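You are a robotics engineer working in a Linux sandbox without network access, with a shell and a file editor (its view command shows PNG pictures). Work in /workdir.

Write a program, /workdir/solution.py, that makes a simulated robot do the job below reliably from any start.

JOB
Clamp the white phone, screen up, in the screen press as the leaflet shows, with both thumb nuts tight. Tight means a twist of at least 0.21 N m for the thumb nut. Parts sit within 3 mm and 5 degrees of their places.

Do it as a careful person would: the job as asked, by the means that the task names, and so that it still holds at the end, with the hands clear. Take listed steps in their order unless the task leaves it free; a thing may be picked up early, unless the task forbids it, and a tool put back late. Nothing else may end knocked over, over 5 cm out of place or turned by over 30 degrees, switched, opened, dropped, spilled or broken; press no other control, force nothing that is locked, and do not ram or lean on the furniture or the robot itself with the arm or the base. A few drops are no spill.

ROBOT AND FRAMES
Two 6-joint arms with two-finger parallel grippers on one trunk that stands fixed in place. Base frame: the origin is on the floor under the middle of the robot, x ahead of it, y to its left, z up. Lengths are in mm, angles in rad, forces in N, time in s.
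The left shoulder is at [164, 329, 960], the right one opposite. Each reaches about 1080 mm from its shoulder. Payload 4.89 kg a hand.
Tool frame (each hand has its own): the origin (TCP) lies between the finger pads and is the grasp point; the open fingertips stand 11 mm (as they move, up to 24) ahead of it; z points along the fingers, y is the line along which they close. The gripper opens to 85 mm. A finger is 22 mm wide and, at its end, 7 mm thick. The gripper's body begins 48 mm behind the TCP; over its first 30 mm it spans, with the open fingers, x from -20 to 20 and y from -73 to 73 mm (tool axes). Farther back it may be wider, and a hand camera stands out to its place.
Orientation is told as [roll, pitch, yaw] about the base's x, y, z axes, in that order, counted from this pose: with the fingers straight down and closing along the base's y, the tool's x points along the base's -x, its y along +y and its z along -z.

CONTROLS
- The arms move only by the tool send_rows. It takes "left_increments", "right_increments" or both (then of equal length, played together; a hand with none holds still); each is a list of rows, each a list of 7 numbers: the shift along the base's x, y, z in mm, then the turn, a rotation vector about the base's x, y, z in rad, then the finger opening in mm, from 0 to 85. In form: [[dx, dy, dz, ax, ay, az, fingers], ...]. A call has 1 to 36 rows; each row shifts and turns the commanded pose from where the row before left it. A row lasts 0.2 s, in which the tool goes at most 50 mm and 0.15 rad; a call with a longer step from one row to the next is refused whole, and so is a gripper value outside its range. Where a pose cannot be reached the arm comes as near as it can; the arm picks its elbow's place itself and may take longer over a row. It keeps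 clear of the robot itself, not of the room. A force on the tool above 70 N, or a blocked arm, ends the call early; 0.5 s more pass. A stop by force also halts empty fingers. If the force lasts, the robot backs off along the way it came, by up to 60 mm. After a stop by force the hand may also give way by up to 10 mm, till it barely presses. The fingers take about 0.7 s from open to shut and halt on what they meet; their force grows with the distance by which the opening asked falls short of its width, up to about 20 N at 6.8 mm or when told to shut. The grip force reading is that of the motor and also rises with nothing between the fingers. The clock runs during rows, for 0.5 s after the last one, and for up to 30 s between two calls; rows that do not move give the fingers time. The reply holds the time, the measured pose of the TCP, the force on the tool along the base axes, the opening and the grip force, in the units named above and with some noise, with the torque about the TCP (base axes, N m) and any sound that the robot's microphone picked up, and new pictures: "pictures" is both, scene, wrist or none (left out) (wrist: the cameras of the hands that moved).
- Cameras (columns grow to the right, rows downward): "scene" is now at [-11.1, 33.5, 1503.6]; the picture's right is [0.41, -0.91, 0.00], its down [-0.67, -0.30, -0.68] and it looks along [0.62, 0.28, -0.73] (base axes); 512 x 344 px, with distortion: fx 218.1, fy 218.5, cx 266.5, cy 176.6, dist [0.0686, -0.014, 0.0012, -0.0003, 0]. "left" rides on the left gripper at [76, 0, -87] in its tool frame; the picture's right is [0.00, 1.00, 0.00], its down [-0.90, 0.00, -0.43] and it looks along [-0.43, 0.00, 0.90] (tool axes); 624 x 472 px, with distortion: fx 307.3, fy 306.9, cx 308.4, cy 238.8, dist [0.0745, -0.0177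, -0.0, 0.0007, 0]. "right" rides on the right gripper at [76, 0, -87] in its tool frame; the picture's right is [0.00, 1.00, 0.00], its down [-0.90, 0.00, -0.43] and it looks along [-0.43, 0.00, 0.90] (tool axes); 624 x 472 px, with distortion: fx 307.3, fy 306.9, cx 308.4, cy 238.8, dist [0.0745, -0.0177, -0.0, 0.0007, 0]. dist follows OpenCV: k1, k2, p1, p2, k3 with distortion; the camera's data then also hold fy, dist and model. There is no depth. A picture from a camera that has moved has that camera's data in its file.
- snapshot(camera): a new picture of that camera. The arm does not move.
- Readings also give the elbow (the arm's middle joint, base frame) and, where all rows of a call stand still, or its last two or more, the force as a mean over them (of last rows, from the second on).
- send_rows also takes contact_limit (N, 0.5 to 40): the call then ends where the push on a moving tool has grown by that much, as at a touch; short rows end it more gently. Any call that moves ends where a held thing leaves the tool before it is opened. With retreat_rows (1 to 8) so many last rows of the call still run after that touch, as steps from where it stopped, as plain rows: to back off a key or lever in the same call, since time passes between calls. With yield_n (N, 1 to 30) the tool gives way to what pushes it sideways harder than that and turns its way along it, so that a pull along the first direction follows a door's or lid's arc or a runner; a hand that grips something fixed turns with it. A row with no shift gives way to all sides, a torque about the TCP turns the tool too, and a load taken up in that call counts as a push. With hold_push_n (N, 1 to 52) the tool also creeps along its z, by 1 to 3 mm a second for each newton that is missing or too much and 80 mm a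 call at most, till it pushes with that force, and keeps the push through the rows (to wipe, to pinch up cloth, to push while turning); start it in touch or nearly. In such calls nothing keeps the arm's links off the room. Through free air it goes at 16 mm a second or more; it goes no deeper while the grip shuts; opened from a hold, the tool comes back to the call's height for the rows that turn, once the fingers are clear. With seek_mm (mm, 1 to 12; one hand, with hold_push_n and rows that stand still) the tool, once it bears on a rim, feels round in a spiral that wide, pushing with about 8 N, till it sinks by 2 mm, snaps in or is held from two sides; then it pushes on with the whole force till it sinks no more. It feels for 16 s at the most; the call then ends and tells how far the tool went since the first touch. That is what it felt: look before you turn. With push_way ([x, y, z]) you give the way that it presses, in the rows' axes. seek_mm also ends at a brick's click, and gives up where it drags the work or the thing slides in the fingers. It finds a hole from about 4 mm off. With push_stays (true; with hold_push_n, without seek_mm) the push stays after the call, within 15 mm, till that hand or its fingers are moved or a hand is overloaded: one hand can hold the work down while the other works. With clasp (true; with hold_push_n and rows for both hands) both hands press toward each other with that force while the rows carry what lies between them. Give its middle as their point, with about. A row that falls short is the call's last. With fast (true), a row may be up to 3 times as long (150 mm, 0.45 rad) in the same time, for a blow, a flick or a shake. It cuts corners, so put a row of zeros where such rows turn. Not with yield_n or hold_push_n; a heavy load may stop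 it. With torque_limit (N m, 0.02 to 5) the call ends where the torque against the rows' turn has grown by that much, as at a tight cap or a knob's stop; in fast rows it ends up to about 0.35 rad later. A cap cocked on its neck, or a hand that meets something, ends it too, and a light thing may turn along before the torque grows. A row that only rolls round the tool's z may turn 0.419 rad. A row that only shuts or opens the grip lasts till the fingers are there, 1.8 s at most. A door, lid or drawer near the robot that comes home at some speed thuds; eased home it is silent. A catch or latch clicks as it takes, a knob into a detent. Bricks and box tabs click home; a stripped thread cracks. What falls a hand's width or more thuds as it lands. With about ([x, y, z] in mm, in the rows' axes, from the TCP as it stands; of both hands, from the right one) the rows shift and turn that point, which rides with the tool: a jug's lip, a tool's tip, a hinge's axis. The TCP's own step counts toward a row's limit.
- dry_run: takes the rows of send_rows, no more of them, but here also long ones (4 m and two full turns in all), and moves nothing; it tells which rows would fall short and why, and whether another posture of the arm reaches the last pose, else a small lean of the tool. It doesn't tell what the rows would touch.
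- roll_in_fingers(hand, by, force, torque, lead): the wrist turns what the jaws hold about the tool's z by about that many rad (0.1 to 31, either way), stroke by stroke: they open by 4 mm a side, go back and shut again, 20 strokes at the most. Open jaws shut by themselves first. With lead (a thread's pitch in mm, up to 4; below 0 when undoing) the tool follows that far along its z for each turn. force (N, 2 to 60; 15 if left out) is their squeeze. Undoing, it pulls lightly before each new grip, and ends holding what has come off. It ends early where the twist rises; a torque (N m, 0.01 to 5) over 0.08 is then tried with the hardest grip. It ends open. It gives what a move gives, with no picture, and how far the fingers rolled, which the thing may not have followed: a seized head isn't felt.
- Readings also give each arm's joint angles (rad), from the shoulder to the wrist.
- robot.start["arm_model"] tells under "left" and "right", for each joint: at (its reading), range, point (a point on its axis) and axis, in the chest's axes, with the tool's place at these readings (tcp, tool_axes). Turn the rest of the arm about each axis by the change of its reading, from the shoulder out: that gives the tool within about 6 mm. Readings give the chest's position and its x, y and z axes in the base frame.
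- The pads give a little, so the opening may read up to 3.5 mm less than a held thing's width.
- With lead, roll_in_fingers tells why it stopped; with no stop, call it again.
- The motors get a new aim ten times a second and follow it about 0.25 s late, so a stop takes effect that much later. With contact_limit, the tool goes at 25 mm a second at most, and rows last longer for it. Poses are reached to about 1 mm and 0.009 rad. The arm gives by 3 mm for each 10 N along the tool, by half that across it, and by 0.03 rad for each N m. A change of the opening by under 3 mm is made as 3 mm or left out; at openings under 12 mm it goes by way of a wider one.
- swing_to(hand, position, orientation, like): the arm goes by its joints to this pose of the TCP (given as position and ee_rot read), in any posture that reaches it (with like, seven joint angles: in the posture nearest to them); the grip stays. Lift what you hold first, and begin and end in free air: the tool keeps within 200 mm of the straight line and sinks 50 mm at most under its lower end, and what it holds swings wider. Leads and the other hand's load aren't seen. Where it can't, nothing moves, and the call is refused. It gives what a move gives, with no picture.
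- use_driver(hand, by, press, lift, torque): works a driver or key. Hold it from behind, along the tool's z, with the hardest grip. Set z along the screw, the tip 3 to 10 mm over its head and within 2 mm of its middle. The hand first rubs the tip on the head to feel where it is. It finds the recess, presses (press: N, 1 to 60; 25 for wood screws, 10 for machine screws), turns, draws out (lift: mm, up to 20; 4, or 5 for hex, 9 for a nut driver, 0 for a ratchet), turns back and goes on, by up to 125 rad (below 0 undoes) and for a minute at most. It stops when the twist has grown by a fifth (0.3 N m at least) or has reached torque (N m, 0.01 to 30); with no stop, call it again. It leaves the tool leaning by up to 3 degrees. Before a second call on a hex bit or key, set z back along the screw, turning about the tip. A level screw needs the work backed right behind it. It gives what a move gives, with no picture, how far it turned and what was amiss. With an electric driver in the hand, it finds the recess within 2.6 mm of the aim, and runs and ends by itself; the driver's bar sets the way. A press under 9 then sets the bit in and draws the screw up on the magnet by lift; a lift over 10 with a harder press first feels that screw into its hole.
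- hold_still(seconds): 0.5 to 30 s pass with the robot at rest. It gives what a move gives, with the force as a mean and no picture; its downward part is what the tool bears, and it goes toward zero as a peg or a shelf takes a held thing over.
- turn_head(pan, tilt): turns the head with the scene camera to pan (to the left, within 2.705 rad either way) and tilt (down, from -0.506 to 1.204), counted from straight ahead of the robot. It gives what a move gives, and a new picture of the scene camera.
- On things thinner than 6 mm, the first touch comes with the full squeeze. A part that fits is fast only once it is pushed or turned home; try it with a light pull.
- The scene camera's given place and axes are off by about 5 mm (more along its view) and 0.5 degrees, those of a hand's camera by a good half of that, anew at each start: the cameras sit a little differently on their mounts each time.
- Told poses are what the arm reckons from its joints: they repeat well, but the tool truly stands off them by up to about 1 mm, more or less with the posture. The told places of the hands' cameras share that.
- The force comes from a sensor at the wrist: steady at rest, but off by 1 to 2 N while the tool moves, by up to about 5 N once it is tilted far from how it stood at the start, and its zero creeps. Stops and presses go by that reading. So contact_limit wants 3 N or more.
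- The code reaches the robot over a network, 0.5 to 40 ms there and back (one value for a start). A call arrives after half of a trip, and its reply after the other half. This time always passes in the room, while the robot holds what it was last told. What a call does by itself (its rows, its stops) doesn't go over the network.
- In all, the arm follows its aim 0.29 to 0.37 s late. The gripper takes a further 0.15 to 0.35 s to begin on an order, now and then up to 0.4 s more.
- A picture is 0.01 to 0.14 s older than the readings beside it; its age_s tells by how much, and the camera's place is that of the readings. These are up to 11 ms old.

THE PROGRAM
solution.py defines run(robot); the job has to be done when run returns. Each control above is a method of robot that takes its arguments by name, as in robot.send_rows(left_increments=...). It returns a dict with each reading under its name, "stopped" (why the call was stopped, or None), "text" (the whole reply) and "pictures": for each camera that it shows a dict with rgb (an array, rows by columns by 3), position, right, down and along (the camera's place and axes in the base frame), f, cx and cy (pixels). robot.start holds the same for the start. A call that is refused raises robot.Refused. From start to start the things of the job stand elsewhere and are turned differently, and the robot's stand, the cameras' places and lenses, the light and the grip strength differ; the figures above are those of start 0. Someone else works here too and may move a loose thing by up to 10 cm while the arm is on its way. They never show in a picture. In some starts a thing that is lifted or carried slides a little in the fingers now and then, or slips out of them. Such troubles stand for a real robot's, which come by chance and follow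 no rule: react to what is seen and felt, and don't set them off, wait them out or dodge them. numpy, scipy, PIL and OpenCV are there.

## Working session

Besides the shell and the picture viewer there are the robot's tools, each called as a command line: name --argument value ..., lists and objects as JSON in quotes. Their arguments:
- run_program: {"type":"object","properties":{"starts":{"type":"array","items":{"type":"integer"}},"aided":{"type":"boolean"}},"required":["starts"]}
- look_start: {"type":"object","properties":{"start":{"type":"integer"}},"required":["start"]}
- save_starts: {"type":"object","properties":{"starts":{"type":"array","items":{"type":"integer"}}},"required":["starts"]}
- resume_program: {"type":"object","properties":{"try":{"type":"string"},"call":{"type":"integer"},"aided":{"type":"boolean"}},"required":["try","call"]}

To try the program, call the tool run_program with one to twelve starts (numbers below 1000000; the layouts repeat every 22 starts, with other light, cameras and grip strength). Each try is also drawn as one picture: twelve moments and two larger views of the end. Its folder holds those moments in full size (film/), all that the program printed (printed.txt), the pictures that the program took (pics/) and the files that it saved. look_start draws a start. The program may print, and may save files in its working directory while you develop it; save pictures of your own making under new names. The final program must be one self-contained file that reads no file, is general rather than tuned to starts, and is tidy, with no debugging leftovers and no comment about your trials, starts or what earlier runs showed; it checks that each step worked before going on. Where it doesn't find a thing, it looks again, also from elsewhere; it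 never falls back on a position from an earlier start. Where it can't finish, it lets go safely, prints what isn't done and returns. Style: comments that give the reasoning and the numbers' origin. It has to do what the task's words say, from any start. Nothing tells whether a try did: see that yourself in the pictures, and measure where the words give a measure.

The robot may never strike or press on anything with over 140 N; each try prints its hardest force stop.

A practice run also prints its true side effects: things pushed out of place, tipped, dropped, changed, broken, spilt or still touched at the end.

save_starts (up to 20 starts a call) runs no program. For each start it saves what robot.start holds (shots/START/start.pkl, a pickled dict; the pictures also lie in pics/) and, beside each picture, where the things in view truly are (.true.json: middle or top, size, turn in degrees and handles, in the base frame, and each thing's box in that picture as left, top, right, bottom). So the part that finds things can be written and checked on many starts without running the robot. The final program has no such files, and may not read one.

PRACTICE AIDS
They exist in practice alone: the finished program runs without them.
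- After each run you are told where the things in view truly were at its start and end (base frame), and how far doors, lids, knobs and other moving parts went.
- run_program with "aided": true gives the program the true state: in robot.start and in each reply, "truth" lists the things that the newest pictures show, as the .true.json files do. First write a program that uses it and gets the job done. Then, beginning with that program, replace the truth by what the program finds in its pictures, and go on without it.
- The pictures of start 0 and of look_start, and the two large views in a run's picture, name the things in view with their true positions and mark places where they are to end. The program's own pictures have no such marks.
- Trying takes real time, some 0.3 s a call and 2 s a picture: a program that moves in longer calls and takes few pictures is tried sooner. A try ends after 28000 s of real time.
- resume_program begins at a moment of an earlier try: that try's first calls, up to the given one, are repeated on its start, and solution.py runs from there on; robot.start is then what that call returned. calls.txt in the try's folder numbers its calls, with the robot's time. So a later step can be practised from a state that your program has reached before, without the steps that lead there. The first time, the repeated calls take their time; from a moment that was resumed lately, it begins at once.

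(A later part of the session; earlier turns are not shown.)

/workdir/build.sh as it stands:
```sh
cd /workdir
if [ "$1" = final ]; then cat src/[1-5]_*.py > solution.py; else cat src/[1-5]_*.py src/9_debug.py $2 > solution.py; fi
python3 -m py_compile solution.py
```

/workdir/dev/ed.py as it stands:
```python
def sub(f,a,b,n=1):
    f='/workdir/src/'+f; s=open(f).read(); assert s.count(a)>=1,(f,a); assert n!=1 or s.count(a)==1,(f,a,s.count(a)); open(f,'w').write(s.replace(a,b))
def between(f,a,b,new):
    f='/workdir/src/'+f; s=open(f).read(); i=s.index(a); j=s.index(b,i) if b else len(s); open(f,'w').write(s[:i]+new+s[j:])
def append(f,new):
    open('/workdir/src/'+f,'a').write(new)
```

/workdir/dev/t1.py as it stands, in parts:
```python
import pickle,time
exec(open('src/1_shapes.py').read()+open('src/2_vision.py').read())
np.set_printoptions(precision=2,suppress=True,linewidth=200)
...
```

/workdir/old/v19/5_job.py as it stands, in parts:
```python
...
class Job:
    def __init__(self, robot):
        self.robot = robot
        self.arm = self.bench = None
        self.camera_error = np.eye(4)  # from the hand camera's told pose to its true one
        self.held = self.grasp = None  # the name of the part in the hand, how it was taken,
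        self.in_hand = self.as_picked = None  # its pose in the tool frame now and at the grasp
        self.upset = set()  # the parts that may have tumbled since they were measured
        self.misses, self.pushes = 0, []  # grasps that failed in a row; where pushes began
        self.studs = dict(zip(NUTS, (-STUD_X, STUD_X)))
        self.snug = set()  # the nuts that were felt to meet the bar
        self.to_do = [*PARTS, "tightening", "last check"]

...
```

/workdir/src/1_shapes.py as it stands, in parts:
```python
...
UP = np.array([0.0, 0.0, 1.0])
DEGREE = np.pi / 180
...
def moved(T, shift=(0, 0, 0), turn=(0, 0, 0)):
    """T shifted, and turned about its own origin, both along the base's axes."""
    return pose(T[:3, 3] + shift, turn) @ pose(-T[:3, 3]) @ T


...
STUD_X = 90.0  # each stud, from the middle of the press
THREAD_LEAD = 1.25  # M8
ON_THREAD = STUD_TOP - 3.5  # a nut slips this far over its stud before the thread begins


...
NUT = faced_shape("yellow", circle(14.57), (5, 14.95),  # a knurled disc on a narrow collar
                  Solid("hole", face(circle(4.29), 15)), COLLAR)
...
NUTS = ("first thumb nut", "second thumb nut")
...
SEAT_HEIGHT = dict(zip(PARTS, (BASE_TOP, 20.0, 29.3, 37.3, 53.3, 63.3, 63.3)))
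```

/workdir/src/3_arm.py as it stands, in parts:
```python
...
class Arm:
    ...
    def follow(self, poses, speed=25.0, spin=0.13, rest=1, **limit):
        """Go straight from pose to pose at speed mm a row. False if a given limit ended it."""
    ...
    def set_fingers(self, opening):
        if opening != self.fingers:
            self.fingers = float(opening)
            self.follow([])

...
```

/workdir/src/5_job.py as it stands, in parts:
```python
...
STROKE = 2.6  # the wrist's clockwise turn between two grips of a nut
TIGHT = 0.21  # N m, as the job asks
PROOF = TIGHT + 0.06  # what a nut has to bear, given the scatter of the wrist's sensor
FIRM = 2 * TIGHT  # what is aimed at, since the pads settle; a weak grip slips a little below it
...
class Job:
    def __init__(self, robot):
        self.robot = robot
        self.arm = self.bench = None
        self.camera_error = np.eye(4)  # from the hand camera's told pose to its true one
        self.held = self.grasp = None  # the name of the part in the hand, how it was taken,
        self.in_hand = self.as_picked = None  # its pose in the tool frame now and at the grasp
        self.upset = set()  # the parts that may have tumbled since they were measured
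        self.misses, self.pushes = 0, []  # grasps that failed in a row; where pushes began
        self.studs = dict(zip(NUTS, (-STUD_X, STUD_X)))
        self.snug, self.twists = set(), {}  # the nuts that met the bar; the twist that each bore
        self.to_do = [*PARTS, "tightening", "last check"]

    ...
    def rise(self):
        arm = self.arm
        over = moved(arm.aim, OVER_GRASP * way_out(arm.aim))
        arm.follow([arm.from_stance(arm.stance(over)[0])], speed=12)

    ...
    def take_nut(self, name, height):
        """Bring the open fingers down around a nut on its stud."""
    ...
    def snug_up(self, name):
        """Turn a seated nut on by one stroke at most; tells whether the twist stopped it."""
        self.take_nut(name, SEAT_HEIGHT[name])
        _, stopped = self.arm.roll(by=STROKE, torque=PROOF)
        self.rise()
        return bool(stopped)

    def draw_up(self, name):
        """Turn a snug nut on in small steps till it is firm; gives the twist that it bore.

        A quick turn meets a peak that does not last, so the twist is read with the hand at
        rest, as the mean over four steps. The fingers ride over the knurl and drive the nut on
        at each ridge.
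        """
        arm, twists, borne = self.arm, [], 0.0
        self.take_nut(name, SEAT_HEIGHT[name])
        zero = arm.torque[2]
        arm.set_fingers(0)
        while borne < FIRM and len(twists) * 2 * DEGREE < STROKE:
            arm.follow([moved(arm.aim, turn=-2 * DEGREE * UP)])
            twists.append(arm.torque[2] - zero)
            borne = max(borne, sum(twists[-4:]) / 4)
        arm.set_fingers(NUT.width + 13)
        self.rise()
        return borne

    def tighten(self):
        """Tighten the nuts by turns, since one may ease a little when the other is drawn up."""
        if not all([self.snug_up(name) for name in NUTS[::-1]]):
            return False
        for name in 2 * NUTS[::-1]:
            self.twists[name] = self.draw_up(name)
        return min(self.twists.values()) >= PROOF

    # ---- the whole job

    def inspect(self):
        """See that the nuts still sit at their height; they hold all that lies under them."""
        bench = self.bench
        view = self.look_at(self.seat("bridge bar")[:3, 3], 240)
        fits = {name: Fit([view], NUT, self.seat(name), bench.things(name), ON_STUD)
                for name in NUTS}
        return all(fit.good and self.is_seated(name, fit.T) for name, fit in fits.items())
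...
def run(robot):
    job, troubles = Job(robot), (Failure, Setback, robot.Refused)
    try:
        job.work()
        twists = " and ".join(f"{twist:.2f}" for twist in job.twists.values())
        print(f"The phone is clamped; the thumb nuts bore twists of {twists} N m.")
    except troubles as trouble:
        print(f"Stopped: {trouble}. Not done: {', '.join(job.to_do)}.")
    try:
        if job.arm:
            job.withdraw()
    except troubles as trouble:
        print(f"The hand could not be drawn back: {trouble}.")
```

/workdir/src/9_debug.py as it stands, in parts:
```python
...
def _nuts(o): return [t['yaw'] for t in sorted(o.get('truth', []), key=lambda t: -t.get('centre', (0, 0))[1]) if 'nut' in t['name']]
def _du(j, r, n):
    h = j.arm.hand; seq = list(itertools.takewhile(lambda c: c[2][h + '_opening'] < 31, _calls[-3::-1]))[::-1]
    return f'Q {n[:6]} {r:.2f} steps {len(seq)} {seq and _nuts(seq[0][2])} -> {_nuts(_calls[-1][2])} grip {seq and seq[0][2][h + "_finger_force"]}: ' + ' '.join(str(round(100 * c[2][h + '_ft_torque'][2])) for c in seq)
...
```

```bash
cd /workdir; cat > /tmp/e1.py <<'E'
exec(open('/workdir/dev/ed.py').read())
between('5_job.py','    def draw_up(self, name):','    # ---- the whole job','''    def draw_up(self, name, wanted, angle):
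        """Turn a snug nut on till it bears the wanted twist, by that angle at most.

        A quick turn meets a peak that does not last, so the hand goes in small steps and the
        twist is read at rest, as the mean of four. The fingers ride over the knurl and drive
        the nut on at each ridge. Tells whether the twist was reached.
        """
        arm, step, twists = self.arm, 2 * DEGREE, []
        self.take_nut(name, SEAT_HEIGHT[name])
        zero = arm.torque[2]
        arm.set_fingers(0)
        while sum(twists[-4:]) / 4 < wanted and len(twists) * step < angle:
            arm.follow([moved(arm.aim, turn=-step * UP)])
            twists.append(arm.torque[2] - zero)
        arm.set_fingers(NUT.width + 13)
        self.rise()
        return sum(twists[-4:]) / 4 >= wanted

    def tighten(self):
        """Tighten the nuts by turns, since one may ease a little when the other is drawn up.

        In the end each has to bear the proof at the first ridge, which hardly turns it.
        """
        if not all([self.snug_up(name) for name in NUTS[::-1]]):
            return False
        for name in 2 * NUTS[::-1]:
            self.draw_up(name, FIRM, STROKE)
        return all(self.draw_up(name, PROOF, 1.3 * RIDGE) for name in NUTS[::-1])

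''')
sub('5_job.py','''        self.snug, self.twists = set(), {}  # the nuts that met the bar; the twist that each bore
''','''        self.snug = set()  # the nuts that were felt to meet the bar
''')
sub('5_job.py','''        twists = " and ".join(f"{twist:.2f}" for twist in job.twists.values())
        print(f"The phone is clamped; the thumb nuts bore twists of {twists} N m.")''','''        print(f"The phone is clamped; each thumb nut bore a twist of {PROOF:.2f} N m or more.")''')
sub('5_job.py','PROOF = TIGHT + 0.06','PROOF = TIGHT + 0.05')
sub('1_shapes.py','''THREAD_LEAD = 1.25  # M8
''','''THREAD_LEAD = 1.25  # M8
RIDGE = 45 * DEGREE  # from one ridge of a nut's knurl to the next, as the fingers feel them
''')
sub('9_debug.py','def _du(j, r, n):','def _du(j, r, n, *a):')
E
python3 /tmp/e1.py; sed -i 's/^DROPS = .*/DROPS = {n: 0 for n in STACK}; DROPS.update({"pressure plate": 1, "bridge bar": 1, NUTS[0]: 2, NUTS[1]: 2})/' dev/x_drop.py; sh build.sh dev dev/x_drop.py
```

```text
(no output)
```

run_program --starts '[100,101,102,103,104,105,106,107,108,109,110,111]' --aided true

```text
start 100: the program ran to its end; ended at 949 s after 429 calls; force stops 0; side effects: none; picture: runs/030_start100/film.png
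truly, at the start (base frame, mm): green pad middle [873.0, -2.0, 744.0], turned -151.0 degrees; white phone middle [745.0, -91.0, 745.0], turned -93.0 degrees; red pad middle [888.0, -399.0, 744.0], turned 131.0 degrees; pressure plate middle [677.0, -400.0, 748.0], turned -17.0 degrees; bridge bar middle [662.0, -66.0, 745.0], turned 97.0 degrees; thumb nut middle [932.0, -127.0, 747.0], turned -16.0 degrees; thumb nut middle [750.0, -199.0, 747.0], turned -97.0 degrees; cleaning tray middle [800.0, 185.0, 754.0], turned -90.0 degrees
truly, at the end (base frame, mm): green pad middle [868.0, -215.0, 756.0], turned -90.0 degrees; white phone middle [868.0, -215.0, 765.0], turned -90.0 degrees; red pad middle [867.0, -216.0, 773.0], turned 90.0 degrees; pressure plate middle [868.0, -216.0, 785.0], turned -90.0 degrees; bridge bar middle [868.0, -215.0, 798.0], turned 90.0 degrees; thumb nut middle [868.0, -125.0, 818.0], turned -85.0 degrees; thumb nut middle [868.0, -305.0, 818.0], turned 153.0 degrees; microfibre cloth middle [823.0, 495.0, 742.0], its own corners [[644.0, 627.0, 741.0], [687.0, 318.0, 741.0], [1002.0, 366.0, 741.0], [957.0, 667.0, 741.0]], 99% lying open
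fitting the pressure plate: practice drop; trying again
fitting the bridge bar: practice drop; trying again
fitting the first thumb nut: practice drop; trying again
fitting the first thumb nut: practice drop; trying again
fitting the second thumb nut: practice drop; trying again
fitting the second thumb nut: practice drop; trying again
The phone is clamped; each thumb nut bore a twist of 0.26 N m or more.

start 101: the program ran to its end; ended at 868 s after 404 calls; force stops 0; side effects: none; picture: runs/030_start101/film.png
truly, at the start (base frame, mm): green pad middle [836.0, -25.0, 744.0], turned 169.0 degrees; white phone middle [735.0, -171.0, 745.0], turned -99.0 degrees; red pad middle [954.0, -410.0, 744.0], turned 22.0 degrees; pressure plate middle [742.0, -342.0, 748.0], turned -82.0 degrees; bridge bar middle [666.0, -395.0, 745.0], turned 86.0 degrees; thumb nut middle [951.0, -237.0, 747.0], turned -16.0 degrees; thumb nut middle [970.0, -306.0, 747.0], turned 126.0 degrees; cleaning tray middle [800.0, 185.0, 754.0], turned -90.0 degrees
truly, at the end (base frame, mm): green pad middle [868.0, -215.0, 756.0], turned 90.0 degrees; white phone middle [868.0, -215.0, 765.0], turned -90.0 degrees; red pad middle [868.0, -215.0, 773.0], turned 90.0 degrees; pressure plate middle [868.0, -215.0, 785.0], turned -90.0 degrees; bridge bar middle [868.0, -215.0, 798.0], turned 90.0 degrees; thumb nut middle [868.0, -305.0, 818.0], turned 139.0 degrees; thumb nut middle [868.0, -125.0, 818.0], turned 65.0 degrees; microfibre cloth middle [823.0, 495.0, 742.0], its own corners [[644.0, 627.0, 741.0], [687.0, 318.0, 741.0], [1002.0, 366.0, 741.0], [957.0, 667.0, 741.0]], 99% lying open; swab tube middle [718.0, 730.0, 779.0], turned -90.0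 degrees
fitting the pressure plate: practice drop; trying again
fitting the bridge bar: practice drop; trying again
fitting the first thumb nut: practice drop; trying again
fitting the first thumb nut: practice drop; trying again
fitting the second thumb nut: practice drop; trying again
fitting the second thumb nut: practice drop; trying again
The phone is clamped; each thumb nut bore a twist of 0.26 N m or more.

start 102: the program ran to its end; ended at 228 s after 122 calls; force stops 0; side effects: none; picture: runs/030_start102/film.png
truly, at the start (base frame, mm): green pad middle [774.0, -76.0, 744.0], turned -100.0 degrees; white phone middle [958.0, -231.0, 745.0], turned -102.0 degrees; red pad middle [915.0, -424.0, 744.0], turned -114.0 degrees; pressure plate middle [707.0, -444.0, 748.0], turned 139.0 degrees; bridge bar middle [650.0, -245.0, 745.0], turned -91.0 degrees; thumb nut middle [695.0, 17.0, 747.0], turned -149.0 degrees; thumb nut middle [825.0, -514.0, 747.0], turned -4.0 degrees; cleaning tray middle [800.0, 185.0, 754.0], turned -90.0 degrees
truly, at the end (base frame, mm): green pad middle [868.0, -215.0, 756.0], turned -90.0 degrees; white phone middle [869.0, -214.0, 765.0], turned -90.0 degrees; red pad middle [869.0, -215.0, 773.0], turned -90.0 degrees; pressure plate middle [707.0, -444.0, 748.0], turned 139.0 degrees; bridge bar middle [650.0, -245.0, 745.0], turned -91.0 degrees; thumb nut middle [695.0, 17.0, 747.0], turned -149.0 degrees; thumb nut middle [825.0, -514.0, 747.0], turned -4.0 degrees; swab tube middle [718.0, 730.0, 779.0], turned -90.0 degrees; microfibre cloth middle [823.0, 495.0, 742.0], its own corners [[644.0, 627.0, 741.0], [687.0, 318.0, 741.0], [1002.0, 366.0, 741.0], [957.0, 667.0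, 741.0]], 99% lying open
fitting the pressure plate: the arm fell short; trying again
fitting the pressure plate: stopped in row 3 (right hand): the arm was blocked (forearm on something outside); the commanded pose is now the measured one; trying again
fitting the pressure plate: stopped in row 2 (right hand): the arm was blocked (forearm on something outside); the commanded pose is now the measured one; trying again
fitting the pressure plate: the arm fell short; trying again
Stopped: the arm keeps meeting something. Not done: pressure plate, bridge bar, first thumb nut, second thumb nut, tightening, last check.

start 103: the program ran to its end; ended at 1059 s after 478 calls; force stops 0; side effects: none; picture: runs/030_start103/film.png
truly, at the start (base frame, mm): green pad middle [583.0, 611.0, 744.0], turned 42.0 degrees; white phone middle [558.0, 474.0, 745.0], turned 136.0 degrees; red pad middle [817.0, 269.0, 744.0], turned -51.0 degrees; pressure plate middle [670.0, 356.0, 748.0], turned -49.0 degrees; bridge bar middle [634.0, 286.0, 745.0], turned 135.0 degrees; thumb nut middle [436.0, 466.0, 747.0], turned 169.0 degrees; thumb nut middle [769.0, 572.0, 747.0], turned -90.0 degrees; cleaning tray middle [399.0, 732.0, 754.0], turned -45.0 degrees
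truly, at the end (base frame, mm): green pad middle [731.0, 497.0, 756.0], turned -45.0 degrees; white phone middle [731.0, 497.0, 765.0], turned 135.0 degrees; red pad middle [731.0, 497.0, 773.0], turned -45.0 degrees; pressure plate middle [731.0, 497.0, 785.0], turned -45.0 degrees; bridge bar middle [731.0, 497.0, 798.0], turned 135.0 degrees; thumb nut middle [794.0, 433.0, 818.0], turned -175.0 degrees; thumb nut middle [667.0, 561.0, 818.0], turned -41.0 degrees
fitting the green pad: the green pad is not where it was; trying again
fitting the pressure plate: practice drop; trying again
fitting the bridge bar: practice drop; trying again
fitting the first thumb nut: practice drop; trying again
fitting the first thumb nut: practice drop; trying again
fitting the second thumb nut: practice drop; trying again
fitting the second thumb nut: practice drop; trying again
The phone is clamped; each thumb nut bore a twist of 0.26 N m or more.

start 104: the program ran to its end; ended at 1106 s after 493 calls; force stops 0; side effects: sp nut1 on the floor; picture: runs/030_start104/film.png
truly, at the start (base frame, mm): green pad middle [909.0, -83.0, 744.0], turned -126.0 degrees; white phone middle [762.0, -90.0, 745.0], turned 43.0 degrees; red pad middle [891.0, -470.0, 744.0], turned 114.0 degrees; pressure plate middle [729.0, -390.0, 748.0], turned -91.0 degrees; bridge bar middle [641.0, -430.0, 745.0], turned 106.0 degrees; thumb nut middle [793.0, -363.0, 747.0], turned 87.0 degrees; thumb nut middle [699.0, -235.0, 747.0], turned 46.0 degrees; cleaning tray middle [800.0, 135.0, 754.0], turned -90.0 degrees
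truly, at the end (base frame, mm): green pad middle [869.0, -265.0, 756.0], turned -90.0 degrees; white phone middle [869.0, -265.0, 765.0], turned 90.0 degrees; red pad middle [868.0, -265.0, 773.0], turned 90.0 degrees; pressure plate middle [868.0, -265.0, 785.0], turned -90.0 degrees; bridge bar middle [868.0, -265.0, 798.0], turned 90.0 degrees; thumb nut middle [868.0, -175.0, 818.0], turned 176.0 degrees; thumb nut middle [1072.0, -605.0, 7.0], turned 80.0 degrees; microfibre cloth middle [823.0, 445.0, 742.0], its own corners [[644.0, 577.0, 741.0], [687.0, 268.0, 741.0], [1002.0, 316.0, 741.0], [957.0, 617.0, 741.0]], 99% lying open; swab tube middle [718.0, 680.0, 779.0], turned -90.0 degrees
fitting the red pad: the red pad is not where it was; trying again
fitting the pressure plate: practice drop; trying again
fitting the bridge bar: practice drop; trying again
fitting the bridge bar: the bridge bar is not seen clearly in the fingers; trying again
fitting the first thumb nut: practice drop; trying again
fitting the first thumb nut: practice drop; trying again
fitting the second thumb nut: practice drop; trying again
fitting the second thumb nut: practice drop; trying again
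Stopped: the second thumb nut is not to be found. Not done: second thumb nut, tightening, last check.

start 105: the program ran to its end; ended at 1496 s after 654 calls; force stops 0; side effects: none; picture: runs/030_start105/film.png
truly, at the start (base frame, mm): green pad middle [942.0, -10.0, 744.0], turned 115.0 degrees; white phone middle [799.0, -12.0, 745.0], turned -90.0 degrees; red pad middle [941.0, -438.0, 744.0], turned 97.0 degrees; pressure plate middle [813.0, -478.0, 748.0], turned -95.0 degrees; bridge bar middle [686.0, -112.0, 745.0], turned -85.0 degrees; thumb nut middle [942.0, -249.0, 747.0], turned 154.0 degrees; cleaning tray middle [800.0, 185.0, 754.0], turned -90.0 degrees
truly, at the end (base frame, mm): green pad middle [868.0, -214.0, 756.0], turned 90.0 degrees; white phone middle [868.0, -214.0, 765.0], turned -90.0 degrees; red pad middle [868.0, -215.0, 773.0], turned 90.0 degrees; pressure plate middle [868.0, -216.0, 785.0], turned -90.0 degrees; bridge bar middle [868.0, -215.0, 798.0], turned -90.0 degrees; thumb nut middle [868.0, -305.0, 818.0], turned 94.0 degrees; thumb nut middle [868.0, -125.0, 818.0], turned 138.0 degrees; microfibre cloth middle [823.0, 495.0, 742.0], its own corners [[644.0, 627.0, 741.0], [687.0, 318.0, 741.0], [1002.0, 366.0, 741.0], [957.0, 667.0, 741.0]], 99% lying open; swab tube middle [718.0, 730.0, 779.0], turned -90.0 degrees
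fitting the green pad: stopped in row 7 (right hand): the held thing left the tool; the commanded pose is now the measured one; trying again
fitting the pressure plate: practice drop; trying again
fitting the pressure plate: stopped in row 6 (right hand): the held thing left the tool; the commanded pose is now the measured one; trying again
fitting the bridge bar: practice drop; trying again
fitting the first thumb nut: practice drop; trying again
fitting the first thumb nut: practice drop; trying again
fitting the second thumb nut: practice drop; trying again
fitting the second thumb nut: practice drop; trying again
fitting the second thumb nut: stopped in row 8 (right hand): the held thing left the tool; the commanded pose is now the measured one; trying again
The phone is clamped; each thumb nut bore a twist of 0.26 N m or more.

start 106: the program ran to its end; ended at 652 s after 311 calls; force stops 0; side effects: none; picture: runs/030_start106/film.png
truly, at the start (base frame, mm): green pad middle [937.0, -43.0, 744.0], turned 137.0 degrees; white phone middle [762.0, -69.0, 745.0], turned -141.0 degrees; red pad middle [865.0, -454.0, 744.0], turned 82.0 degrees; pressure plate middle [725.0, -325.0, 748.0], turned -90.0 degrees; bridge bar middle [635.0, -229.0, 745.0], turned -92.0 degrees; thumb nut middle [694.0, -191.0, 747.0], turned 93.0 degrees; thumb nut middle [736.0, -444.0, 747.0], turned 15.0 degrees; cleaning tray middle [800.0, 185.0, 754.0], turned -90.0 degrees
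truly, at the end (base frame, mm): green pad middle [868.0, -215.0, 756.0], turned -90.0 degrees; white phone middle [868.0, -214.0, 765.0], turned -90.0 degrees; red pad middle [869.0, -215.0, 773.0], turned 90.0 degrees; pressure plate middle [869.0, -215.0, 785.0], turned -90.0 degrees; bridge bar middle [868.0, -215.0, 798.0], turned -90.0 degrees; thumb nut middle [850.0, -126.0, 759.0], turned 120.0 degrees; thumb nut middle [736.0, -444.0, 747.0], turned 15.0 degrees; microfibre cloth middle [823.0, 495.0, 742.0], its own corners [[644.0, 627.0, 741.0], [687.0, 318.0, 741.0], [1002.0, 366.0, 741.0], [957.0, 667.0, 741.0]], 99% lying open
e bridge bar: practice drop; trying again
fitting the first thumb nut: practice drop; trying again
fitting the first thumb nut: there is no room to take or to push the first thumb nut; trying again
fitting the first thumb nut: there is no room to take or to push the first thumb nut; trying again
fitting the first thumb nut: there is no room to take or to push the first thumb nut; trying again
fitting the first thumb nut: there is no room to take or to push the first thumb nut; trying again
fitting the first thumb nut: there is no room to take or to push the first thumb nut; trying again
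fitting the first thumb nut: there is no room to take or to push the first thumb nut; trying again
fitting the first thumb nut: there is no room to take or to push the first thumb nut; trying again
fitting the first thumb nut: there is no room to take or to push the first thumb nut; trying again
fitting the first thumb nut: there is no room to take or to push the first thumb nut; trying again
fitting the first thumb nut: there is no room to take or to push the first thumb nut; trying again
fitting the first thumb nut: there is no room to take or to push the first thumb nut; trying again
fitting the first thumb nut: there is no room to take or to push the first thumb nut; trying again
fitting the first thumb nut: there is no room to take or to push the first thumb nut; trying again
fitting the first thumb nut: there is no room to take or to push the first thumb nut; trying again
fitting the first thumb nut: there is no room to take or to push the first thumb nut; trying again
fitting the first thumb nut: there is no room to take or to push the first thumb nut; trying again
fitting the first thumb nut: there is no room to take or to push the first thumb nut; trying again
fitting the first thumb nut: there is no room to take or to push the first thumb nut; trying again
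fitting the first thumb nut: there is no room to take or to push the first thumb nut; trying again
fitting the first thumb nut: there is no room to take or to push the first thumb nut; trying again
fitting the first thumb nut: there is no room to take or to push the first thumb nut; trying again
fitting the first thumb nut: there is no room to take or to push the first thumb nut; trying again
fitting the first thumb nut: there is no room to take or to push the first thumb nut; trying again
Stopped: fitting the first thumb nut did not work out. Not done: first thumb nut, second thumb nut, tightening, last check.

start 107: the program ran to its end; ended at 1068 s after 466 calls; force stops 0; side effects: none; picture: runs/030_start107/film.png
truly, at the start (base frame, mm): green pad middle [941.0, -117.0, 744.0], turned 82.0 degrees; white phone middle [762.0, -134.0, 745.0], turned -95.0 degrees; red pad middle [909.0, -525.0, 744.0], turned -95.0 degrees; pressure plate middle [687.0, -510.0, 748.0], turned -3.0 degrees; bridge bar middle [727.0, -355.0, 745.0], turned -80.0 degrees; thumb nut middle [654.0, -197.0, 747.0], turned -88.0 degrees; thumb nut middle [939.0, -276.0, 747.0], turned 117.0 degrees; cleaning tray middle [800.0, 85.0, 754.0], turned -90.0 degrees
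truly, at the end (base frame, mm): green pad middle [868.0, -314.0, 756.0], turned 90.0 degrees; white phone middle [868.0, -315.0, 765.0], turned -90.0 degrees; red pad middle [868.0, -315.0, 773.0], turned -90.0 degrees; pressure plate middle [868.0, -315.0, 785.0], turned 90.0 degrees; bridge bar middle [868.0, -315.0, 798.0], turned -90.0 degrees; thumb nut middle [868.0, -405.0, 818.0], turned 36.0 degrees; thumb nut middle [868.0, -225.0, 818.0], turned 124.0 degrees; swab tube middle [718.0, 630.0, 779.0], turned -90.0 degrees; microfibre cloth middle [823.0, 395.0, 742.0], its own corners [[644.0, 527.0, 741.0], [687.0, 218.0, 741.0], [1002.0, 266.0, 741.0], [957.0, 567.0, 741.0]], 99% lying open; dust brush middle [708.0, 715.0, 781.0], turned -90.0 degrees
fitting the phone: the phone is not where it was; trying again
fitting the pressure plate: practice drop; trying again
fitting the bridge bar: practice drop; trying again
fitting the first thumb nut: practice drop; trying again
fitting the first thumb nut: practice drop; trying again
fitting the first thumb nut: the first thumb nut has slid far in the fingers; trying again
fitting the second thumb nut: practice drop; trying again
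fitting the second thumb nut: practice drop; trying again
The phone is clamped; each thumb nut bore a twist of 0.26 N m or more.

start 108: the program ran to its end; ended at 781 s after 365 calls; force stops 0; side effects: none; picture: runs/030_start108/film.png
truly, at the start (base frame, mm): green pad middle [961.0, -18.0, 744.0], turned -89.0 degrees; white phone middle [824.0, -29.0, 745.0], turned -73.0 degrees; red pad middle [893.0, -388.0, 744.0], turned 161.0 degrees; pressure plate middle [741.0, -269.0, 748.0], turned -73.0 degrees; bridge bar middle [651.0, -264.0, 745.0], turned -97.0 degrees; thumb nut middle [940.0, -239.0, 747.0], turned 40.0 degrees; thumb nut middle [727.0, -129.0, 747.0], turned -38.0 degrees; cleaning tray middle [800.0, 185.0, 754.0], turned -90.0 degrees
truly, at the end (base frame, mm): green pad middle [868.0, -214.0, 756.0], turned -90.0 degrees; white phone middle [869.0, -214.0, 765.0], turned -90.0 degrees; red pad middle [868.0, -215.0, 773.0], turned 90.0 degrees; pressure plate middle [868.0, -215.0, 785.0], turned -90.0 degrees; bridge bar middle [869.0, -215.0, 798.0], turned -90.0 degrees; thumb nut middle [868.0, -125.0, 818.0], turned -74.0 degrees; thumb nut middle [868.0, -305.0, 818.0], turned -74.0 degrees; microfibre cloth middle [823.0, 495.0, 742.0], its own corners [[644.0, 627.0, 741.0], [687.0, 318.0, 741.0], [1002.0, 366.0, 741.0], [957.0, 667.0, 741.0]], 99% lying open; swab tube middle [718.0, 730.0, 779.0], turned -90.0 degrees
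fitting the pressure plate: practice drop; trying again
fitting the bridge bar: practice drop; trying again
fitting the bridge bar: the bridge bar is not where it was; trying again
fitting the first thumb nut: practice drop; trying again
fitting the first thumb nut: practice drop; trying again
fitting the second thumb nut: practice drop; trying again
fitting the second thumb nut: practice drop; trying again
The phone is clamped; each thumb nut bore a twist of 0.26 N m or more.

start 109: the program ran to its end; ended at 902 s after 410 calls; force stops 0; side effects: none; picture: runs/030_start109/film.png
truly, at the start (base frame, mm): green pad middle [918.0, -30.0, 744.0], turned 119.0 degrees; white phone middle [753.0, -36.0, 745.0], turned -166.0 degrees; red pad middle [941.0, -394.0, 744.0], turned 123.0 degrees; pressure plate middle [687.0, -414.0, 748.0], turned 37.0 degrees; bridge bar middle [694.0, -240.0, 745.0], turned -130.0 degrees; thumb nut middle [803.0, -234.0, 747.0], turned -8.0 degrees; thumb nut middle [815.0, -453.0, 747.0], turned -6.0 degrees; cleaning tray middle [800.0, 185.0, 754.0], turned -90.0 degrees
truly, at the end (base frame, mm): green pad middle [868.0, -215.0, 756.0], turned 90.0 degrees; white phone middle [868.0, -215.0, 765.0], turned 90.0 degrees; red pad middle [869.0, -215.0, 773.0], turned 90.0 degrees; pressure plate middle [868.0, -215.0, 785.0], turned 90.0 degrees; bridge bar middle [868.0, -216.0, 798.0], turned -90.0 degrees; thumb nut middle [868.0, -125.0, 818.0], turned 89.0 degrees; thumb nut middle [868.0, -305.0, 818.0], turned -86.0 degrees; microfibre cloth middle [823.0, 495.0, 742.0], its own corners [[644.0, 627.0, 741.0], [687.0, 318.0, 741.0], [1002.0, 366.0, 741.0], [957.0, 667.0, 741.0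]], 99% lying open; swab tube middle [718.0, 730.0, 779.0], turned -90.0 degrees
fitting the pressure plate: practice drop; trying again
fitting the pressure plate: stopped in row 5 (right hand): the held thing left the tool; the commanded pose is now the measured one; trying again
fitting the bridge bar: practice drop; trying again
fitting the first thumb nut: practice drop; trying again
fitting the second thumb nut: stopped in row 7 (right hand): the held thing left the tool; the commanded pose is now the measured one; trying again
fitting the second thumb nut: practice drop; trying again
The phone is clamped; each thumb nut bore a twist of 0.26 N m or more.

start 110: the program ran to its end; ended at 1350 s after 512 calls; force stops 0; side effects: sp nut1 on the floor; picture: runs/030_start110/film.png
truly, at the start (base frame, mm): green pad middle [687.0, 661.0, 744.0], turned -145.0 degrees; white phone middle [466.0, 522.0, 745.0], turned -93.0 degrees; red pad middle [879.0, 296.0, 744.0], turned 134.0 degrees; pressure plate middle [810.0, 207.0, 748.0], turned 121.0 degrees; bridge bar middle [625.0, 282.0, 745.0], turned 135.0 degrees; thumb nut middle [582.0, 571.0, 747.0], turned -17.0 degrees; thumb nut middle [593.0, 448.0, 747.0], turned 5.0 degrees; cleaning tray middle [399.0, 732.0, 754.0], turned -45.0 degrees
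truly, at the end (base frame, mm): green pad middle [731.0, 497.0, 756.0], turned 135.0 degrees; white phone middle [731.0, 497.0, 765.0], turned -45.0 degrees; red pad middle [731.0, 497.0, 773.0], turned 135.0 degrees; pressure plate middle [731.0, 497.0, 785.0], turned 135.0 degrees; bridge bar middle [731.0, 496.0, 798.0], turned 135.0 degrees; thumb nut middle [582.0, 571.0, 747.0], turned -17.0 degrees
fitting the pressure plate: practice drop; trying again
fitting the bridge bar: practice drop; trying again
fitting the first thumb nut: practice drop; trying again
fitting the first thumb nut: the arm fell short; trying again
fitting the first thumb nut: the first thumb nut is not where it was; trying again
fitting the first thumb nut: the first thumb nut is not where it was; trying again
fitting the first thumb nut: the arm fell short; trying again
fitting the first thumb nut: the first thumb nut is not where it was; trying again
fitting the first thumb nut: the first thumb nut is not where it was; trying again
fitting the first thumb nut: the first thumb nut is not where it was; trying again
fitting the first thumb nut: the first thumb nut is not where it was; trying again
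fitting the first thumb nut: the first thumb nut is not where it was; trying again
fitting the first thumb nut: the first thumb nut is not where it was; trying again
fitting the first thumb nut: the first thumb nut is not where it was; trying again
fitting the first thumb nut: the arm fell short; trying again
fitting the first thumb nut: the arm fell short; trying again
fitting the first thumb nut: the first thumb nut is not where it was; trying again
fitting the first thumb nut: the first thumb nut is not where it was; trying again
fitting the first thumb nut: the first thumb nut is not where it was; trying again
fitting the first thumb nut: the first thumb nut is not where it was; trying again
fitting the first thumb nut: the arm fell short; trying again
Stopped: fitting the first thumb nut did not work out. Not done: first thumb nut, second thumb nut, tightening, last check.

start 111: the program ran to its end; ended at 246 s after 128 calls; force stops 0; side effects: none; picture: runs/030_start111/film.png
truly, at the start (base frame, mm): green pad middle [849.0, 2.0, 744.0], turned -23.0 degrees; white phone middle [714.0, -61.0, 745.0], turned 93.0 degrees; red pad middle [820.0, -464.0, 744.0], turned 172.0 degrees; pressure plate middle [762.0, -302.0, 748.0], turned 123.0 degrees; bridge bar middle [642.0, -211.0, 745.0], turned 96.0 degrees; thumb nut middle [952.0, -103.0, 747.0], turned -47.0 degrees; thumb nut middle [739.0, -171.0, 747.0], turned 139.0 degrees
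truly, at the end (base frame, mm): green pad middle [868.0, -215.0, 756.0], turned -90.0 degrees; white phone middle [868.0, -215.0, 765.0], turned 90.0 degrees; red pad middle [820.0, -464.0, 744.0], turned 172.0 degrees; pressure plate middle [762.0, -302.0, 748.0], turned 123.0 degrees; bridge bar middle [642.0, -211.0, 745.0], turned 96.0 degrees; thumb nut middle [952.0, -103.0, 747.0], turned -47.0 degrees; thumb nut middle [739.0, -171.0, 747.0], turned 139.0 degrees; swab tube middle [718.0, 730.0, 779.0], turned -90.0 degrees; microfibre cloth middle [823.0, 495.0, 742.0], its own corners [[644.0, 627.0, 741.0], [687.0, 318.0, 741.0], [1002.0, 366.0, 741.0], [957.0, 667.0, 741.0]], 99% lying open
fitting the green pad: stopped in row 14 (right hand): the held thing left the tool; the commanded pose is now the measured one; trying again
fitting the red pad: the fingers met something over the red pad; trying again
fitting the red pad: stopped in row 3 (right hand): the arm was blocked (forearm on something outside); the commanded pose is now the measured one; trying again
fitting the red pad: the fingers met something over the red pad; trying again
fitting the red pad: stopped in row 3 (right hand): the arm was blocked; the commanded pose is now the measured one; trying again
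fitting the red pad: the arm fell short; trying again
Stopped: the arm keeps meeting something. Not done: red pad, pressure plate, bridge bar, first thumb nut, second thumb nut, tightening, last check.
```

```bash
cd /workdir; for s in 102 111; do grep -n 'edges' runs/030_start$s/log.txt | cut -c1-200; tail -32 runs/030_start$s/log.txt | cut -c1-230; done; grep -h 'pick ' runs/029_start36/log.txt runs/020_start23/log.txt runs/018_start1/log.txt runs/018_start14/log.txt | cut -c1-200 | grep 'side .\?.\?$'; for d in runs/0{29,30}_*; do echo -n "$(basename $d) "; grep -o 'edges [-0-9. ]*' $d/log.txt | cut -c7- | awk '{printf "(%d) ", $2}'; echo; done; cat dev/wall.py
```

```text
1:   5.8 #1   find_press right press [ 866.15 -203.46  740.  ] [  0.    0.  -87.7] leaflet [ 60. 190.   0.] [0. 0. 6.] edges -2000 376.0 -278.0
2:  39.1 #13  measure_press press [ 869.1  -216.29  741.11] [  0.   -0.  -90.2] leaflet [ 52. 186.   0.] [0.  0.  7.5] edges -2000 376.0 -278.0 cam [ 3.23 -1.69 -5.97] [ 0.4 -0.2  0.3]
3:  55.3 #17  survey () edges -2000 376.0 -270.0 red pad [ 916. -431.  738.]; green pad [775. -77. 741.]; phone [ 959. -232.  741.]; pressure  [ 708. -445.  741.]; bridge ba [ 651. -245.  741.]; first
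 188.5 #97      send_rows {} ['the right forearm leant on something, up to 19 N', 'hardest press of base, trunk or arm so far: 69 N'] [704.8, -441.5, 816.5]  F [-0.4, -0.1, -0.4] T [0.02, -0.08, -0.01] 71.2
 188.5 #97  recover () done 
 189.6 #98      send_rows {} ['the right forearm leant on something, up to 9 N', 'hardest press of base, trunk or arm so far: 69 N'] [704.6, -441.5, 816.4]  F [-0.1, -0.1, -0.5] T [0.03, -0.03, -0.01] 85.2
 193.3 #99      send_rows {} ['the right forearm leant on something, up to 13 N', 'hardest press of base, trunk or arm so far: 69 N'] [725.0, -427.3, 864.3]  F [0.1, 0.0, -0.8] T [0.01, 0.01, 0.0] 85.2
 193.3 #100 locate pressure plate [ 707.95 -445.46  740.35] [  0.   -0.6 -41.6] local [ 229.77 -160.28   -0.77] [ 0.  -0.6 48.6]
 197.2 #101     send_rows {} ['the right forearm leant on something, up to 18 N', 'hardest press of base, trunk or arm so far: 69 N'] [707.9, -443.1, 794.0]  F [0.1, -0.5, -0.1] T [0.1, 0.02, 0.01] 85.2
 198.7 #103     send_rows {} ['the right forearm leant on something, up to 19 N', 'hardest press of base, trunk or arm so far: 69 N'] [707.7, -443.2, 793.6]  F [0.1, -0.2, 0.3] T [0.04, 0.02, 0.01] 71.2
 199.7 #104     send_rows {} ['the right forearm leant on something, up to 51 N', 'hardest press of base, trunk or arm so far: 69 N'] [707.2, -442.1, 785.3]  F [0.0, -0.1, -0.2] T [0.02, -0.01, 0.01] 71.2
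 200.7 #105     send_rows {} ['the right forearm leant on something, up to 59 N', 'hardest press of base, trunk or arm so far: 69 N'] [707.7, -442.5, 785.3]  F [0.1, -0.2, 0.0] T [0.05, 0.01, 0.0] 71.2
 201.7 #106     send_rows {} ['the right forearm leant on something, up to 75 N', 'hardest press of base, trunk or arm so far: 74 N', 'stopped in row 2 (right hand): the arm was blocked (forearm on something outside); the commande
 201.7 #106 !! follow stopped in row 2 (right hand): the arm was blocked (forearm on something outside); the commanded pose is now the measure
 202.9 #107     send_rows {} ['the right forearm leant on something, up to 29 N', 'hardest press of base, trunk or arm so far: 74 N'] [709.3, -442.2, 784.4]  F [-0.1, 0.1, -0.1] T [0.0, -0.02, 0.0] 71.2
 204.4 #108     send_rows {} ['the right forearm leant on something, up to 27 N', 'hardest press of base, trunk or arm so far: 74 N'] [708.8, -442.2, 816.8]  F [-0.3, -0.3, -0.8] T [0.06, -0.05, -0.01] 71.2
 204.4 #108 recover () done 
 205.7 #109     send_rows {} ['the right forearm leant on something, up to 15 N', 'hardest press of base, trunk or arm so far: 74 N'] [709.6, -442.3, 817.0]  F [-0.2, -0.3, -0.8] T [0.05, -0.03, -0.01] 85.2
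 209.4 #110     send_rows {} ['the right forearm leant on something, up to 11 N', 'hardest press of base, trunk or arm so far: 74 N'] [724.6, -427.9, 863.8]  F [-0.6, -0.3, -0.7] T [0.03, -0.09, 0.0] 85.2
 209.4 #111 locate pressure plate [ 708.14 -445.4   740.3 ] [ -0.   -0.6 -41.6] local [ 229.71 -160.1    -0.81] [-0.  -0.6 48.6]
 213.2 #112     send_rows {} ['the right forearm leant on something, up to 7 N', 'hardest press of base, trunk or arm so far: 74 N'] [708.3, -443.5, 792.6]  F [-0.3, -0.4, 0.2] T [0.08, -0.05, 0.01] 85.2
 214.7 #114     send_rows {} ['the right forearm leant on something, up to 8 N', 'hardest press of base, trunk or arm so far: 74 N'] [708.3, -443.5, 792.5]  F [-0.3, 0.0, -0.1] T [0.02, -0.05, 0.01] 71.2
 215.8 #115     send_rows {} ['the right forearm leant on something, up to 21 N', 'hardest press of base, trunk or arm so far: 74 N'] [708.2, -443.3, 785.4]  F [-0.6, -0.4, -0.2] T [0.07, -0.08, 0.01] 71.2
 216.8 #116     send_rows {} ['the right forearm leant on something, up to 47 N', 'hardest press of base, trunk or arm so far: 74 N'] [708.8, -442.2, 785.0]  F [-0.7, -0.4, -0.1] T [0.07, -0.12, 0.01] 71.2
 217.8 #117     send_rows {} ['the right forearm leant on something, up to 59 N', 'hardest press of base, trunk or arm so far: 74 N'] [709.6, -442.8, 785.0]  F [-0.1, -0.3, 0.0] T [0.06, -0.04, 0.0] 71.2
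 217.8 #117 !! follow the arm fell short
 219.1 #118     send_rows {} ['the right forearm leant on something, up to 60 N', 'hardest press of base, trunk or arm so far: 74 N'] [709.6, -442.8, 785.0]  F [-0.5, -0.3, -0.2] T [0.06, -0.1, 0.0] 71.2
 220.8 #119     send_rows {} ['the right forearm leant on something, up to 78 N', 'hardest press of base, trunk or arm so far: 74 N', 'stopped in row 3 (right hand): the arm was blocked (forearm on something outside); the commande
 220.8 #119 !! follow the arm keeps meeting something
 222.1 #120     send_rows {} ['hardest press of base, trunk or arm so far: 74 N'] [705.5, -429.7, 783.6]  F [-0.2, -0.6, -0.5] T [0.11, -0.05, 0.01] 71.2
 223.5 #121     send_rows {} ['hardest press of base, trunk or arm so far: 74 N'] [704.9, -429.5, 815.7]  F [-0.2, -0.2, -0.8] T [0.07, -0.05, -0.02] 71.2
 223.5 #121 recover () done 
 228.2 #122     send_rows {} ['hardest press of base, trunk or arm so far: 74 N'] [669.7, -215.6, 1001.9]  F [-0.2, 0.1, -0.6] T [0.01, -0.05, -0.01] 71.2
 228.2 #122 withdraw () done 
 228.2 #122 real 299 cpu 17
1:   5.6 #1   find_press right press [ 850.91 -213.03  740.  ] [  0.    0.  -89.7] leaflet [-72. 174.   0.] [0. 0. 6.] edges -2000 366.0 -262.0
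2:  38.1 #13  measure_press press [ 867.79 -214.84  740.55] [  0.   -0.  -89.8] leaflet [-82. 178.   0.] [0. 0. 6.] edges -2000 366.0 -262.0 cam [ 1.65  0.74 -1.46] [-0.1  0.2  0.2]
3:  53.8 #17  survey () edges -2000 368.0 -270.0 green pad [850.   3. 739.]; red pad [ 821. -463.  739.]; pressure  [ 762. -302.  739.]; first thu [ 953. -103.  739.]; second th [ 740. -171.  739.]; p
 210.9 #104     send_rows {} ['hardest press of base, trunk or arm so far: 59 N'] [816.4, -460.8, 796.4]  F [1.0, 0.9, 1.8] T [-0.06, 0.25, -0.06] 71.1
 212.3 #105     send_rows {} ['the right forearm leant on something, up to 22 N', 'hardest press of base, trunk or arm so far: 59 N'] [817.5, -460.9, 772.3]  F [1.1, 1.2, 1.8] T [-0.11, 0.25, -0.08] 71.1
 213.3 #106     send_rows {} ['the right forearm leant on something, up to 24 N', 'hardest press of base, trunk or arm so far: 59 N'] [817.5, -460.8, 772.0]  F [1.1, 0.9, 2.0] T [-0.06, 0.26, -0.06] 71.1
 214.3 #107     send_rows {} ['the right forearm leant on something, up to 36 N', 'hardest press of base, trunk or arm so far: 59 N'] [817.6, -460.8, 771.9]  F [0.9, 0.9, 1.9] T [-0.08, 0.24, -0.06] 71.1
 215.3 #108     send_rows {} ['the right forearm leant on something, up to 42 N', 'hardest press of base, trunk or arm so far: 59 N'] [817.7, -460.7, 771.9]  F [1.1, 0.9, 1.5] T [-0.09, 0.23, -0.07] 71.1
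 216.7 #109     send_rows {'contact_limit': 8} ['the right forearm leant on something, up to 50 N', 'hardest press of base, trunk or arm so far: 59 N'] [817.8, -461.1, 769.1]  F [0.8, 0.9, 1.8] T [-0.07, 0.22, -0.07] 71.1
 216.7 #109 !! pick the fingers met something over the red pad
 217.9 #110     send_rows {} ['the right forearm leant on something, up to 42 N', 'hardest press of base, trunk or arm so far: 59 N'] [817.8, -461.1, 769.1]  F [0.9, 1.1, 1.4] T [-0.1, 0.2, -0.09] 71.1
 219.0 #111     send_rows {} ['the right forearm leant on something, up to 72 N', 'hardest press of base, trunk or arm so far: 62 N', 'stopped in row 3 (right hand): the arm was blocked; the commanded pose is now the measured one'
 219.0 #111 !! follow stopped in row 3 (right hand): the arm was blocked; the commanded pose is now the measured one
 220.2 #112     send_rows {} ['the right forearm leant on something, up to 7 N', 'hardest press of base, trunk or arm so far: 62 N'] [815.8, -460.3, 770.3]  F [1.2, 1.2, 1.3] T [-0.11, 0.23, -0.1] 71.1
 221.6 #113     send_rows {} ['the right forearm leant on something, up to 13 N', 'hardest press of base, trunk or arm so far: 62 N'] [815.9, -459.3, 802.5]  F [0.7, 0.9, 1.3] T [-0.08, 0.17, -0.08] 71.1
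 221.6 #113 recover () done 
 222.8 #114     send_rows {} ['hardest press of base, trunk or arm so far: 62 N'] [815.9, -459.3, 802.4]  F [1.0, 1.0, 0.8] T [-0.09, 0.17, -0.1] 85.1
 226.5 #115     send_rows {} ['hardest press of base, trunk or arm so far: 62 N'] [837.1, -444.8, 863.5]  F [-0.3, 0.9, 0.0] T [-0.12, -0.04, 0.01] 85.1
 226.5 #116 locate red pad [ 819.59 -463.5   740.38] [-0.1 -0.  -8.3] local [248.48 -49.12  -0.2 ] [-0.1 -0.  81.5]
 230.4 #117     send_rows {} ['the right forearm leant on something, up to 13 N', 'hardest press of base, trunk or arm so far: 62 N'] [816.2, -460.0, 798.1]  F [0.8, 0.8, 1.4] T [-0.07, 0.19, -0.06] 85.1
 231.8 #119     send_rows {} ['the right forearm leant on something, up to 15 N', 'hardest press of base, trunk or arm so far: 62 N'] [815.5, -460.9, 797.7]  F [1.0, 0.9, 1.5] T [-0.08, 0.22, -0.08] 71.1
 233.2 #120     send_rows {} ['the right forearm leant on something, up to 36 N', 'hardest press of base, trunk or arm so far: 62 N'] [816.8, -460.6, 774.0]  F [1.1, 0.9, 1.8] T [-0.07, 0.25, -0.07] 71.1
 234.2 #121     send_rows {} ['the right forearm leant on something, up to 26 N', 'hardest press of base, trunk or arm so far: 62 N'] [816.8, -460.4, 773.5]  F [0.7, 0.8, 1.3] T [-0.06, 0.16, -0.05] 71.1
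 235.2 #122     send_rows {} ['the right forearm leant on something, up to 43 N', 'hardest press of base, trunk or arm so far: 62 N'] [817.3, -460.5, 773.5]  F [1.2, 1.0, 1.7] T [-0.09, 0.26, -0.08] 71.1
 236.2 #123     send_rows {} ['the right forearm leant on something, up to 57 N', 'hardest press of base, trunk or arm so far: 62 N'] [817.7, -460.5, 773.3]  F [1.1, 0.7, 1.4] T [-0.05, 0.21, -0.05] 71.1
 236.2 #123 !! follow the arm fell short
 237.4 #124     send_rows {} ['the right forearm leant on something, up to 57 N', 'hardest press of base, trunk or arm so far: 62 N'] [817.7, -460.5, 773.3]  F [0.7, 0.8, 1.6] T [-0.07, 0.19, -0.05] 71.1
 238.5 #125     send_rows {} ['the right forearm leant on something, up to 76 N', 'hardest press of base, trunk or arm so far: 73 N', 'stopped in row 3 (right hand): the arm was blocked (forearm on something outside); the commande
 238.5 #125 !! follow the arm keeps meeting something
 239.7 #126     send_rows {} ['the right forearm leant on something, up to 8 N', 'hardest press of base, trunk or arm so far: 73 N'] [814.2, -459.4, 772.1]  F [0.9, 0.9, 1.5] T [-0.08, 0.21, -0.07] 71.1
 241.1 #127     send_rows {} ['hardest press of base, trunk or arm so far: 73 N'] [814.3, -458.8, 804.4]  F [0.8, 0.8, 0.7] T [-0.08, 0.13, -0.07] 71.1
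 241.1 #127 recover () done 
 246.3 #128     send_rows {} ['hardest press of base, trunk or arm so far: 73 N'] [667.8, -215.5, 1001.5]  F [0.0, 0.2, -0.3] T [-0.02, 0.0, 0.0] 71.1
 246.3 #128 withdraw () done 
 246.3 #128 real 357 cpu 23
 153.2 #76  pick red pad exact=True askew=False cost 0.0 w 59.4 stance [ 0.  0. 75.] grasp [ 0.53  0.   20.73] [-0.  -0.2  0. ] open 57.2 slack 70 side 4
 192.8 #98  pick pressure plate exact=True askew=False cost 0.5 w 59.2 stance [  5.  -3. -29.] grasp [-0.79  0.05 22.27] [-0.1 -5.3 -0.3] open 59.3 slack 297 side 7
 270.9 #142 pick first thumb nut exact=False askew=False cost 6.0 w 29.1 stance [  9. -18. -63.] grasp [ 5.34  0.04 27.37] [  0.1 -20.1 179.8] open 26.8 slack 186 side 3
 298.9 #158 pick first thumb nut exact=True askew=False cost 0.0 w 29.1 stance [ 0. -0. -7.] grasp [-0.04 -0.05 27.03] [  -0.1   -0.1 -179.9] open 26.8 slack 146 side 31
 208.1 #98  pick red pad exact=False askew=False cost 9.5 w 59.4 stance [20. -2.  5.] grasp [ 0.56  1.28 26.69] [ -3.8 -20.1   1.3] open 57.1 slack 244 side 1
 235.3 #115 pick red pad exact=True askew=False cost 0.0 w 59.4 stance [-0. -0. 15.] grasp [ 0.41  0.06 20.46] [-0.2  0.1  0.2] open 56.8 slack 107 side 34
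 271.0 #133 pick red pad exact=False askew=False cost 10.0 w 59.4 stance [25. -1.  5.] grasp [-0.06  1.14 25.59] [ -3.8 -25.1   1.4] open 57.0 slack 260 side 1
 299.0 #149 pick red pad exact=True askew=False cost 0.0 w 59.4 stance [ -0.   0. -16.] grasp [ 0.06 -0.08 21.09] [ 0.2 -0.   0. ] open 57.0 slack 93 side 32
 475.2 #179 pick red pad exact=True askew=False cost 0.0 w 59.4 stance [ 0.  0. 76.] grasp [ 0.42  0.08 20.37] [-0.2 -0.2  0.2] open 57.3 slack 71 side 5
 576.8 #227 pick pressure plate exact=True askew=False cost 0.5 w 59.2 stance [  5.  -2. -28.] grasp [-0.74 -0.   21.45] [ 0.  -5.3  0.1] open 59.2 slack 297 side 7
029_start147 (378) (378) (372) 
029_start176 (370) (370) (368) 
029_start26 (372) (372) (368) 
029_start30 (370) (370) (370) 
029_start31 (378) (378) (376) 
029_start32 (364) (364) (368) 
029_start33 (366) (366) (370) (370) 
029_start34 (370) (370) (370) 
029_start35 (370) (370) (370) 
029_start36 (370) (370) (368) 
029_start38 (370) (370) (370) 
029_start40 (372) (372) (368) (368) 
030_start100 (378) (378) (368) 
030_start101 (378) (378) (370) 
030_start102 (376) (376) (376) 
030_start103 (374) (374) (372) 
030_start104 (374) (374) (374) (368) (368) (368) 
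030_start105 (366) (366) (368) 
030_start106 (374) (374) (374) 
030_start107 (370) (370) (368) 
030_start108 (378) (378) (378) 
030_start109 (364) (364) (368) (368) 
030_start110 (370) (370) (370) (368) 
030_start111 (366) (366) (368) 
import sys; sys.path[:0]=['dev','src']
from v0 import *
import pickle,json
out=[]
for s in range(22):
    st=pickle.load(open(f'shots/{s}/start.pkl','rb')); v=View(st['pictures']['scene'])
    a=np.radians(45) if s in(0,15) else 0
    T=pose([0,0,0],[0,0,a])
    xs=np.arange(1200,520,-2.); ys=np.arange(200,-800,-2.)
    X,Y=np.meshgrid(xs,ys,indexing='ij')
    uv=v.project(apply(T,np.c_[X.ravel(),Y.ravel(),np.full(X.size,740)])).reshape(*X.shape,2)
    im=sample(v.rgb,uv); t=sample(v.likeness('table'),uv)
    rows=(xs>680)&(xs<900); ye=np.median([ys[np.nonzero(r>.5)[0].max()] for r in t[rows]])
    xe=np.median([xs[np.nonzero(c>.5)[0].max()] for c in t.T[(ys<0)&(ys>-500)]])
    xs2=np.arange(300,1100,10.); ys2=np.arange(-400,-900,-2.)
    X,Y=np.meshgrid(xs2,ys2,indexing='ij')
    uv=v.project(apply(T,np.c_[X.ravel(),Y.ravel(),np.zeros(X.size)])).reshape(*X.shape,2)
    g=np.median(sample(v.rgb,uv).mean(2),axis=0); yw=ys2[np.argmax(np.gradient(np.log(g+5)))]
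    print(s,'table right',ye,'front',xe,'floor line',yw,'diff',yw-ye,end=' | ' if s%2==0 else '\n')
    im=im[:,:,::-1].astype(np.uint8).copy(); cv2.putText(im,str(s),(5,330),0,0.8,(0,255,255),2)
    cv2.circle(im,(int((200+420)/2),int((1200-60)/2)),463,(0,0,255),1)
    out.append(im)
sel=[0,1,4,7,8,9,11,17,20]
cv2.imwrite('view/a.png',np.vstack([np.hstack([out[i] for i in sel[r*3:r*3+3]]) for r in range(3)]))
for n in ('look2','shut2','held2'):
    o=pickle.load(open(f'runs/006_start10/{n}.pkl','rb')); print(o['right_position'],o['right_ee_rot'],o['right_joint angles'],o['right_elbow'],o['stopped'])
```

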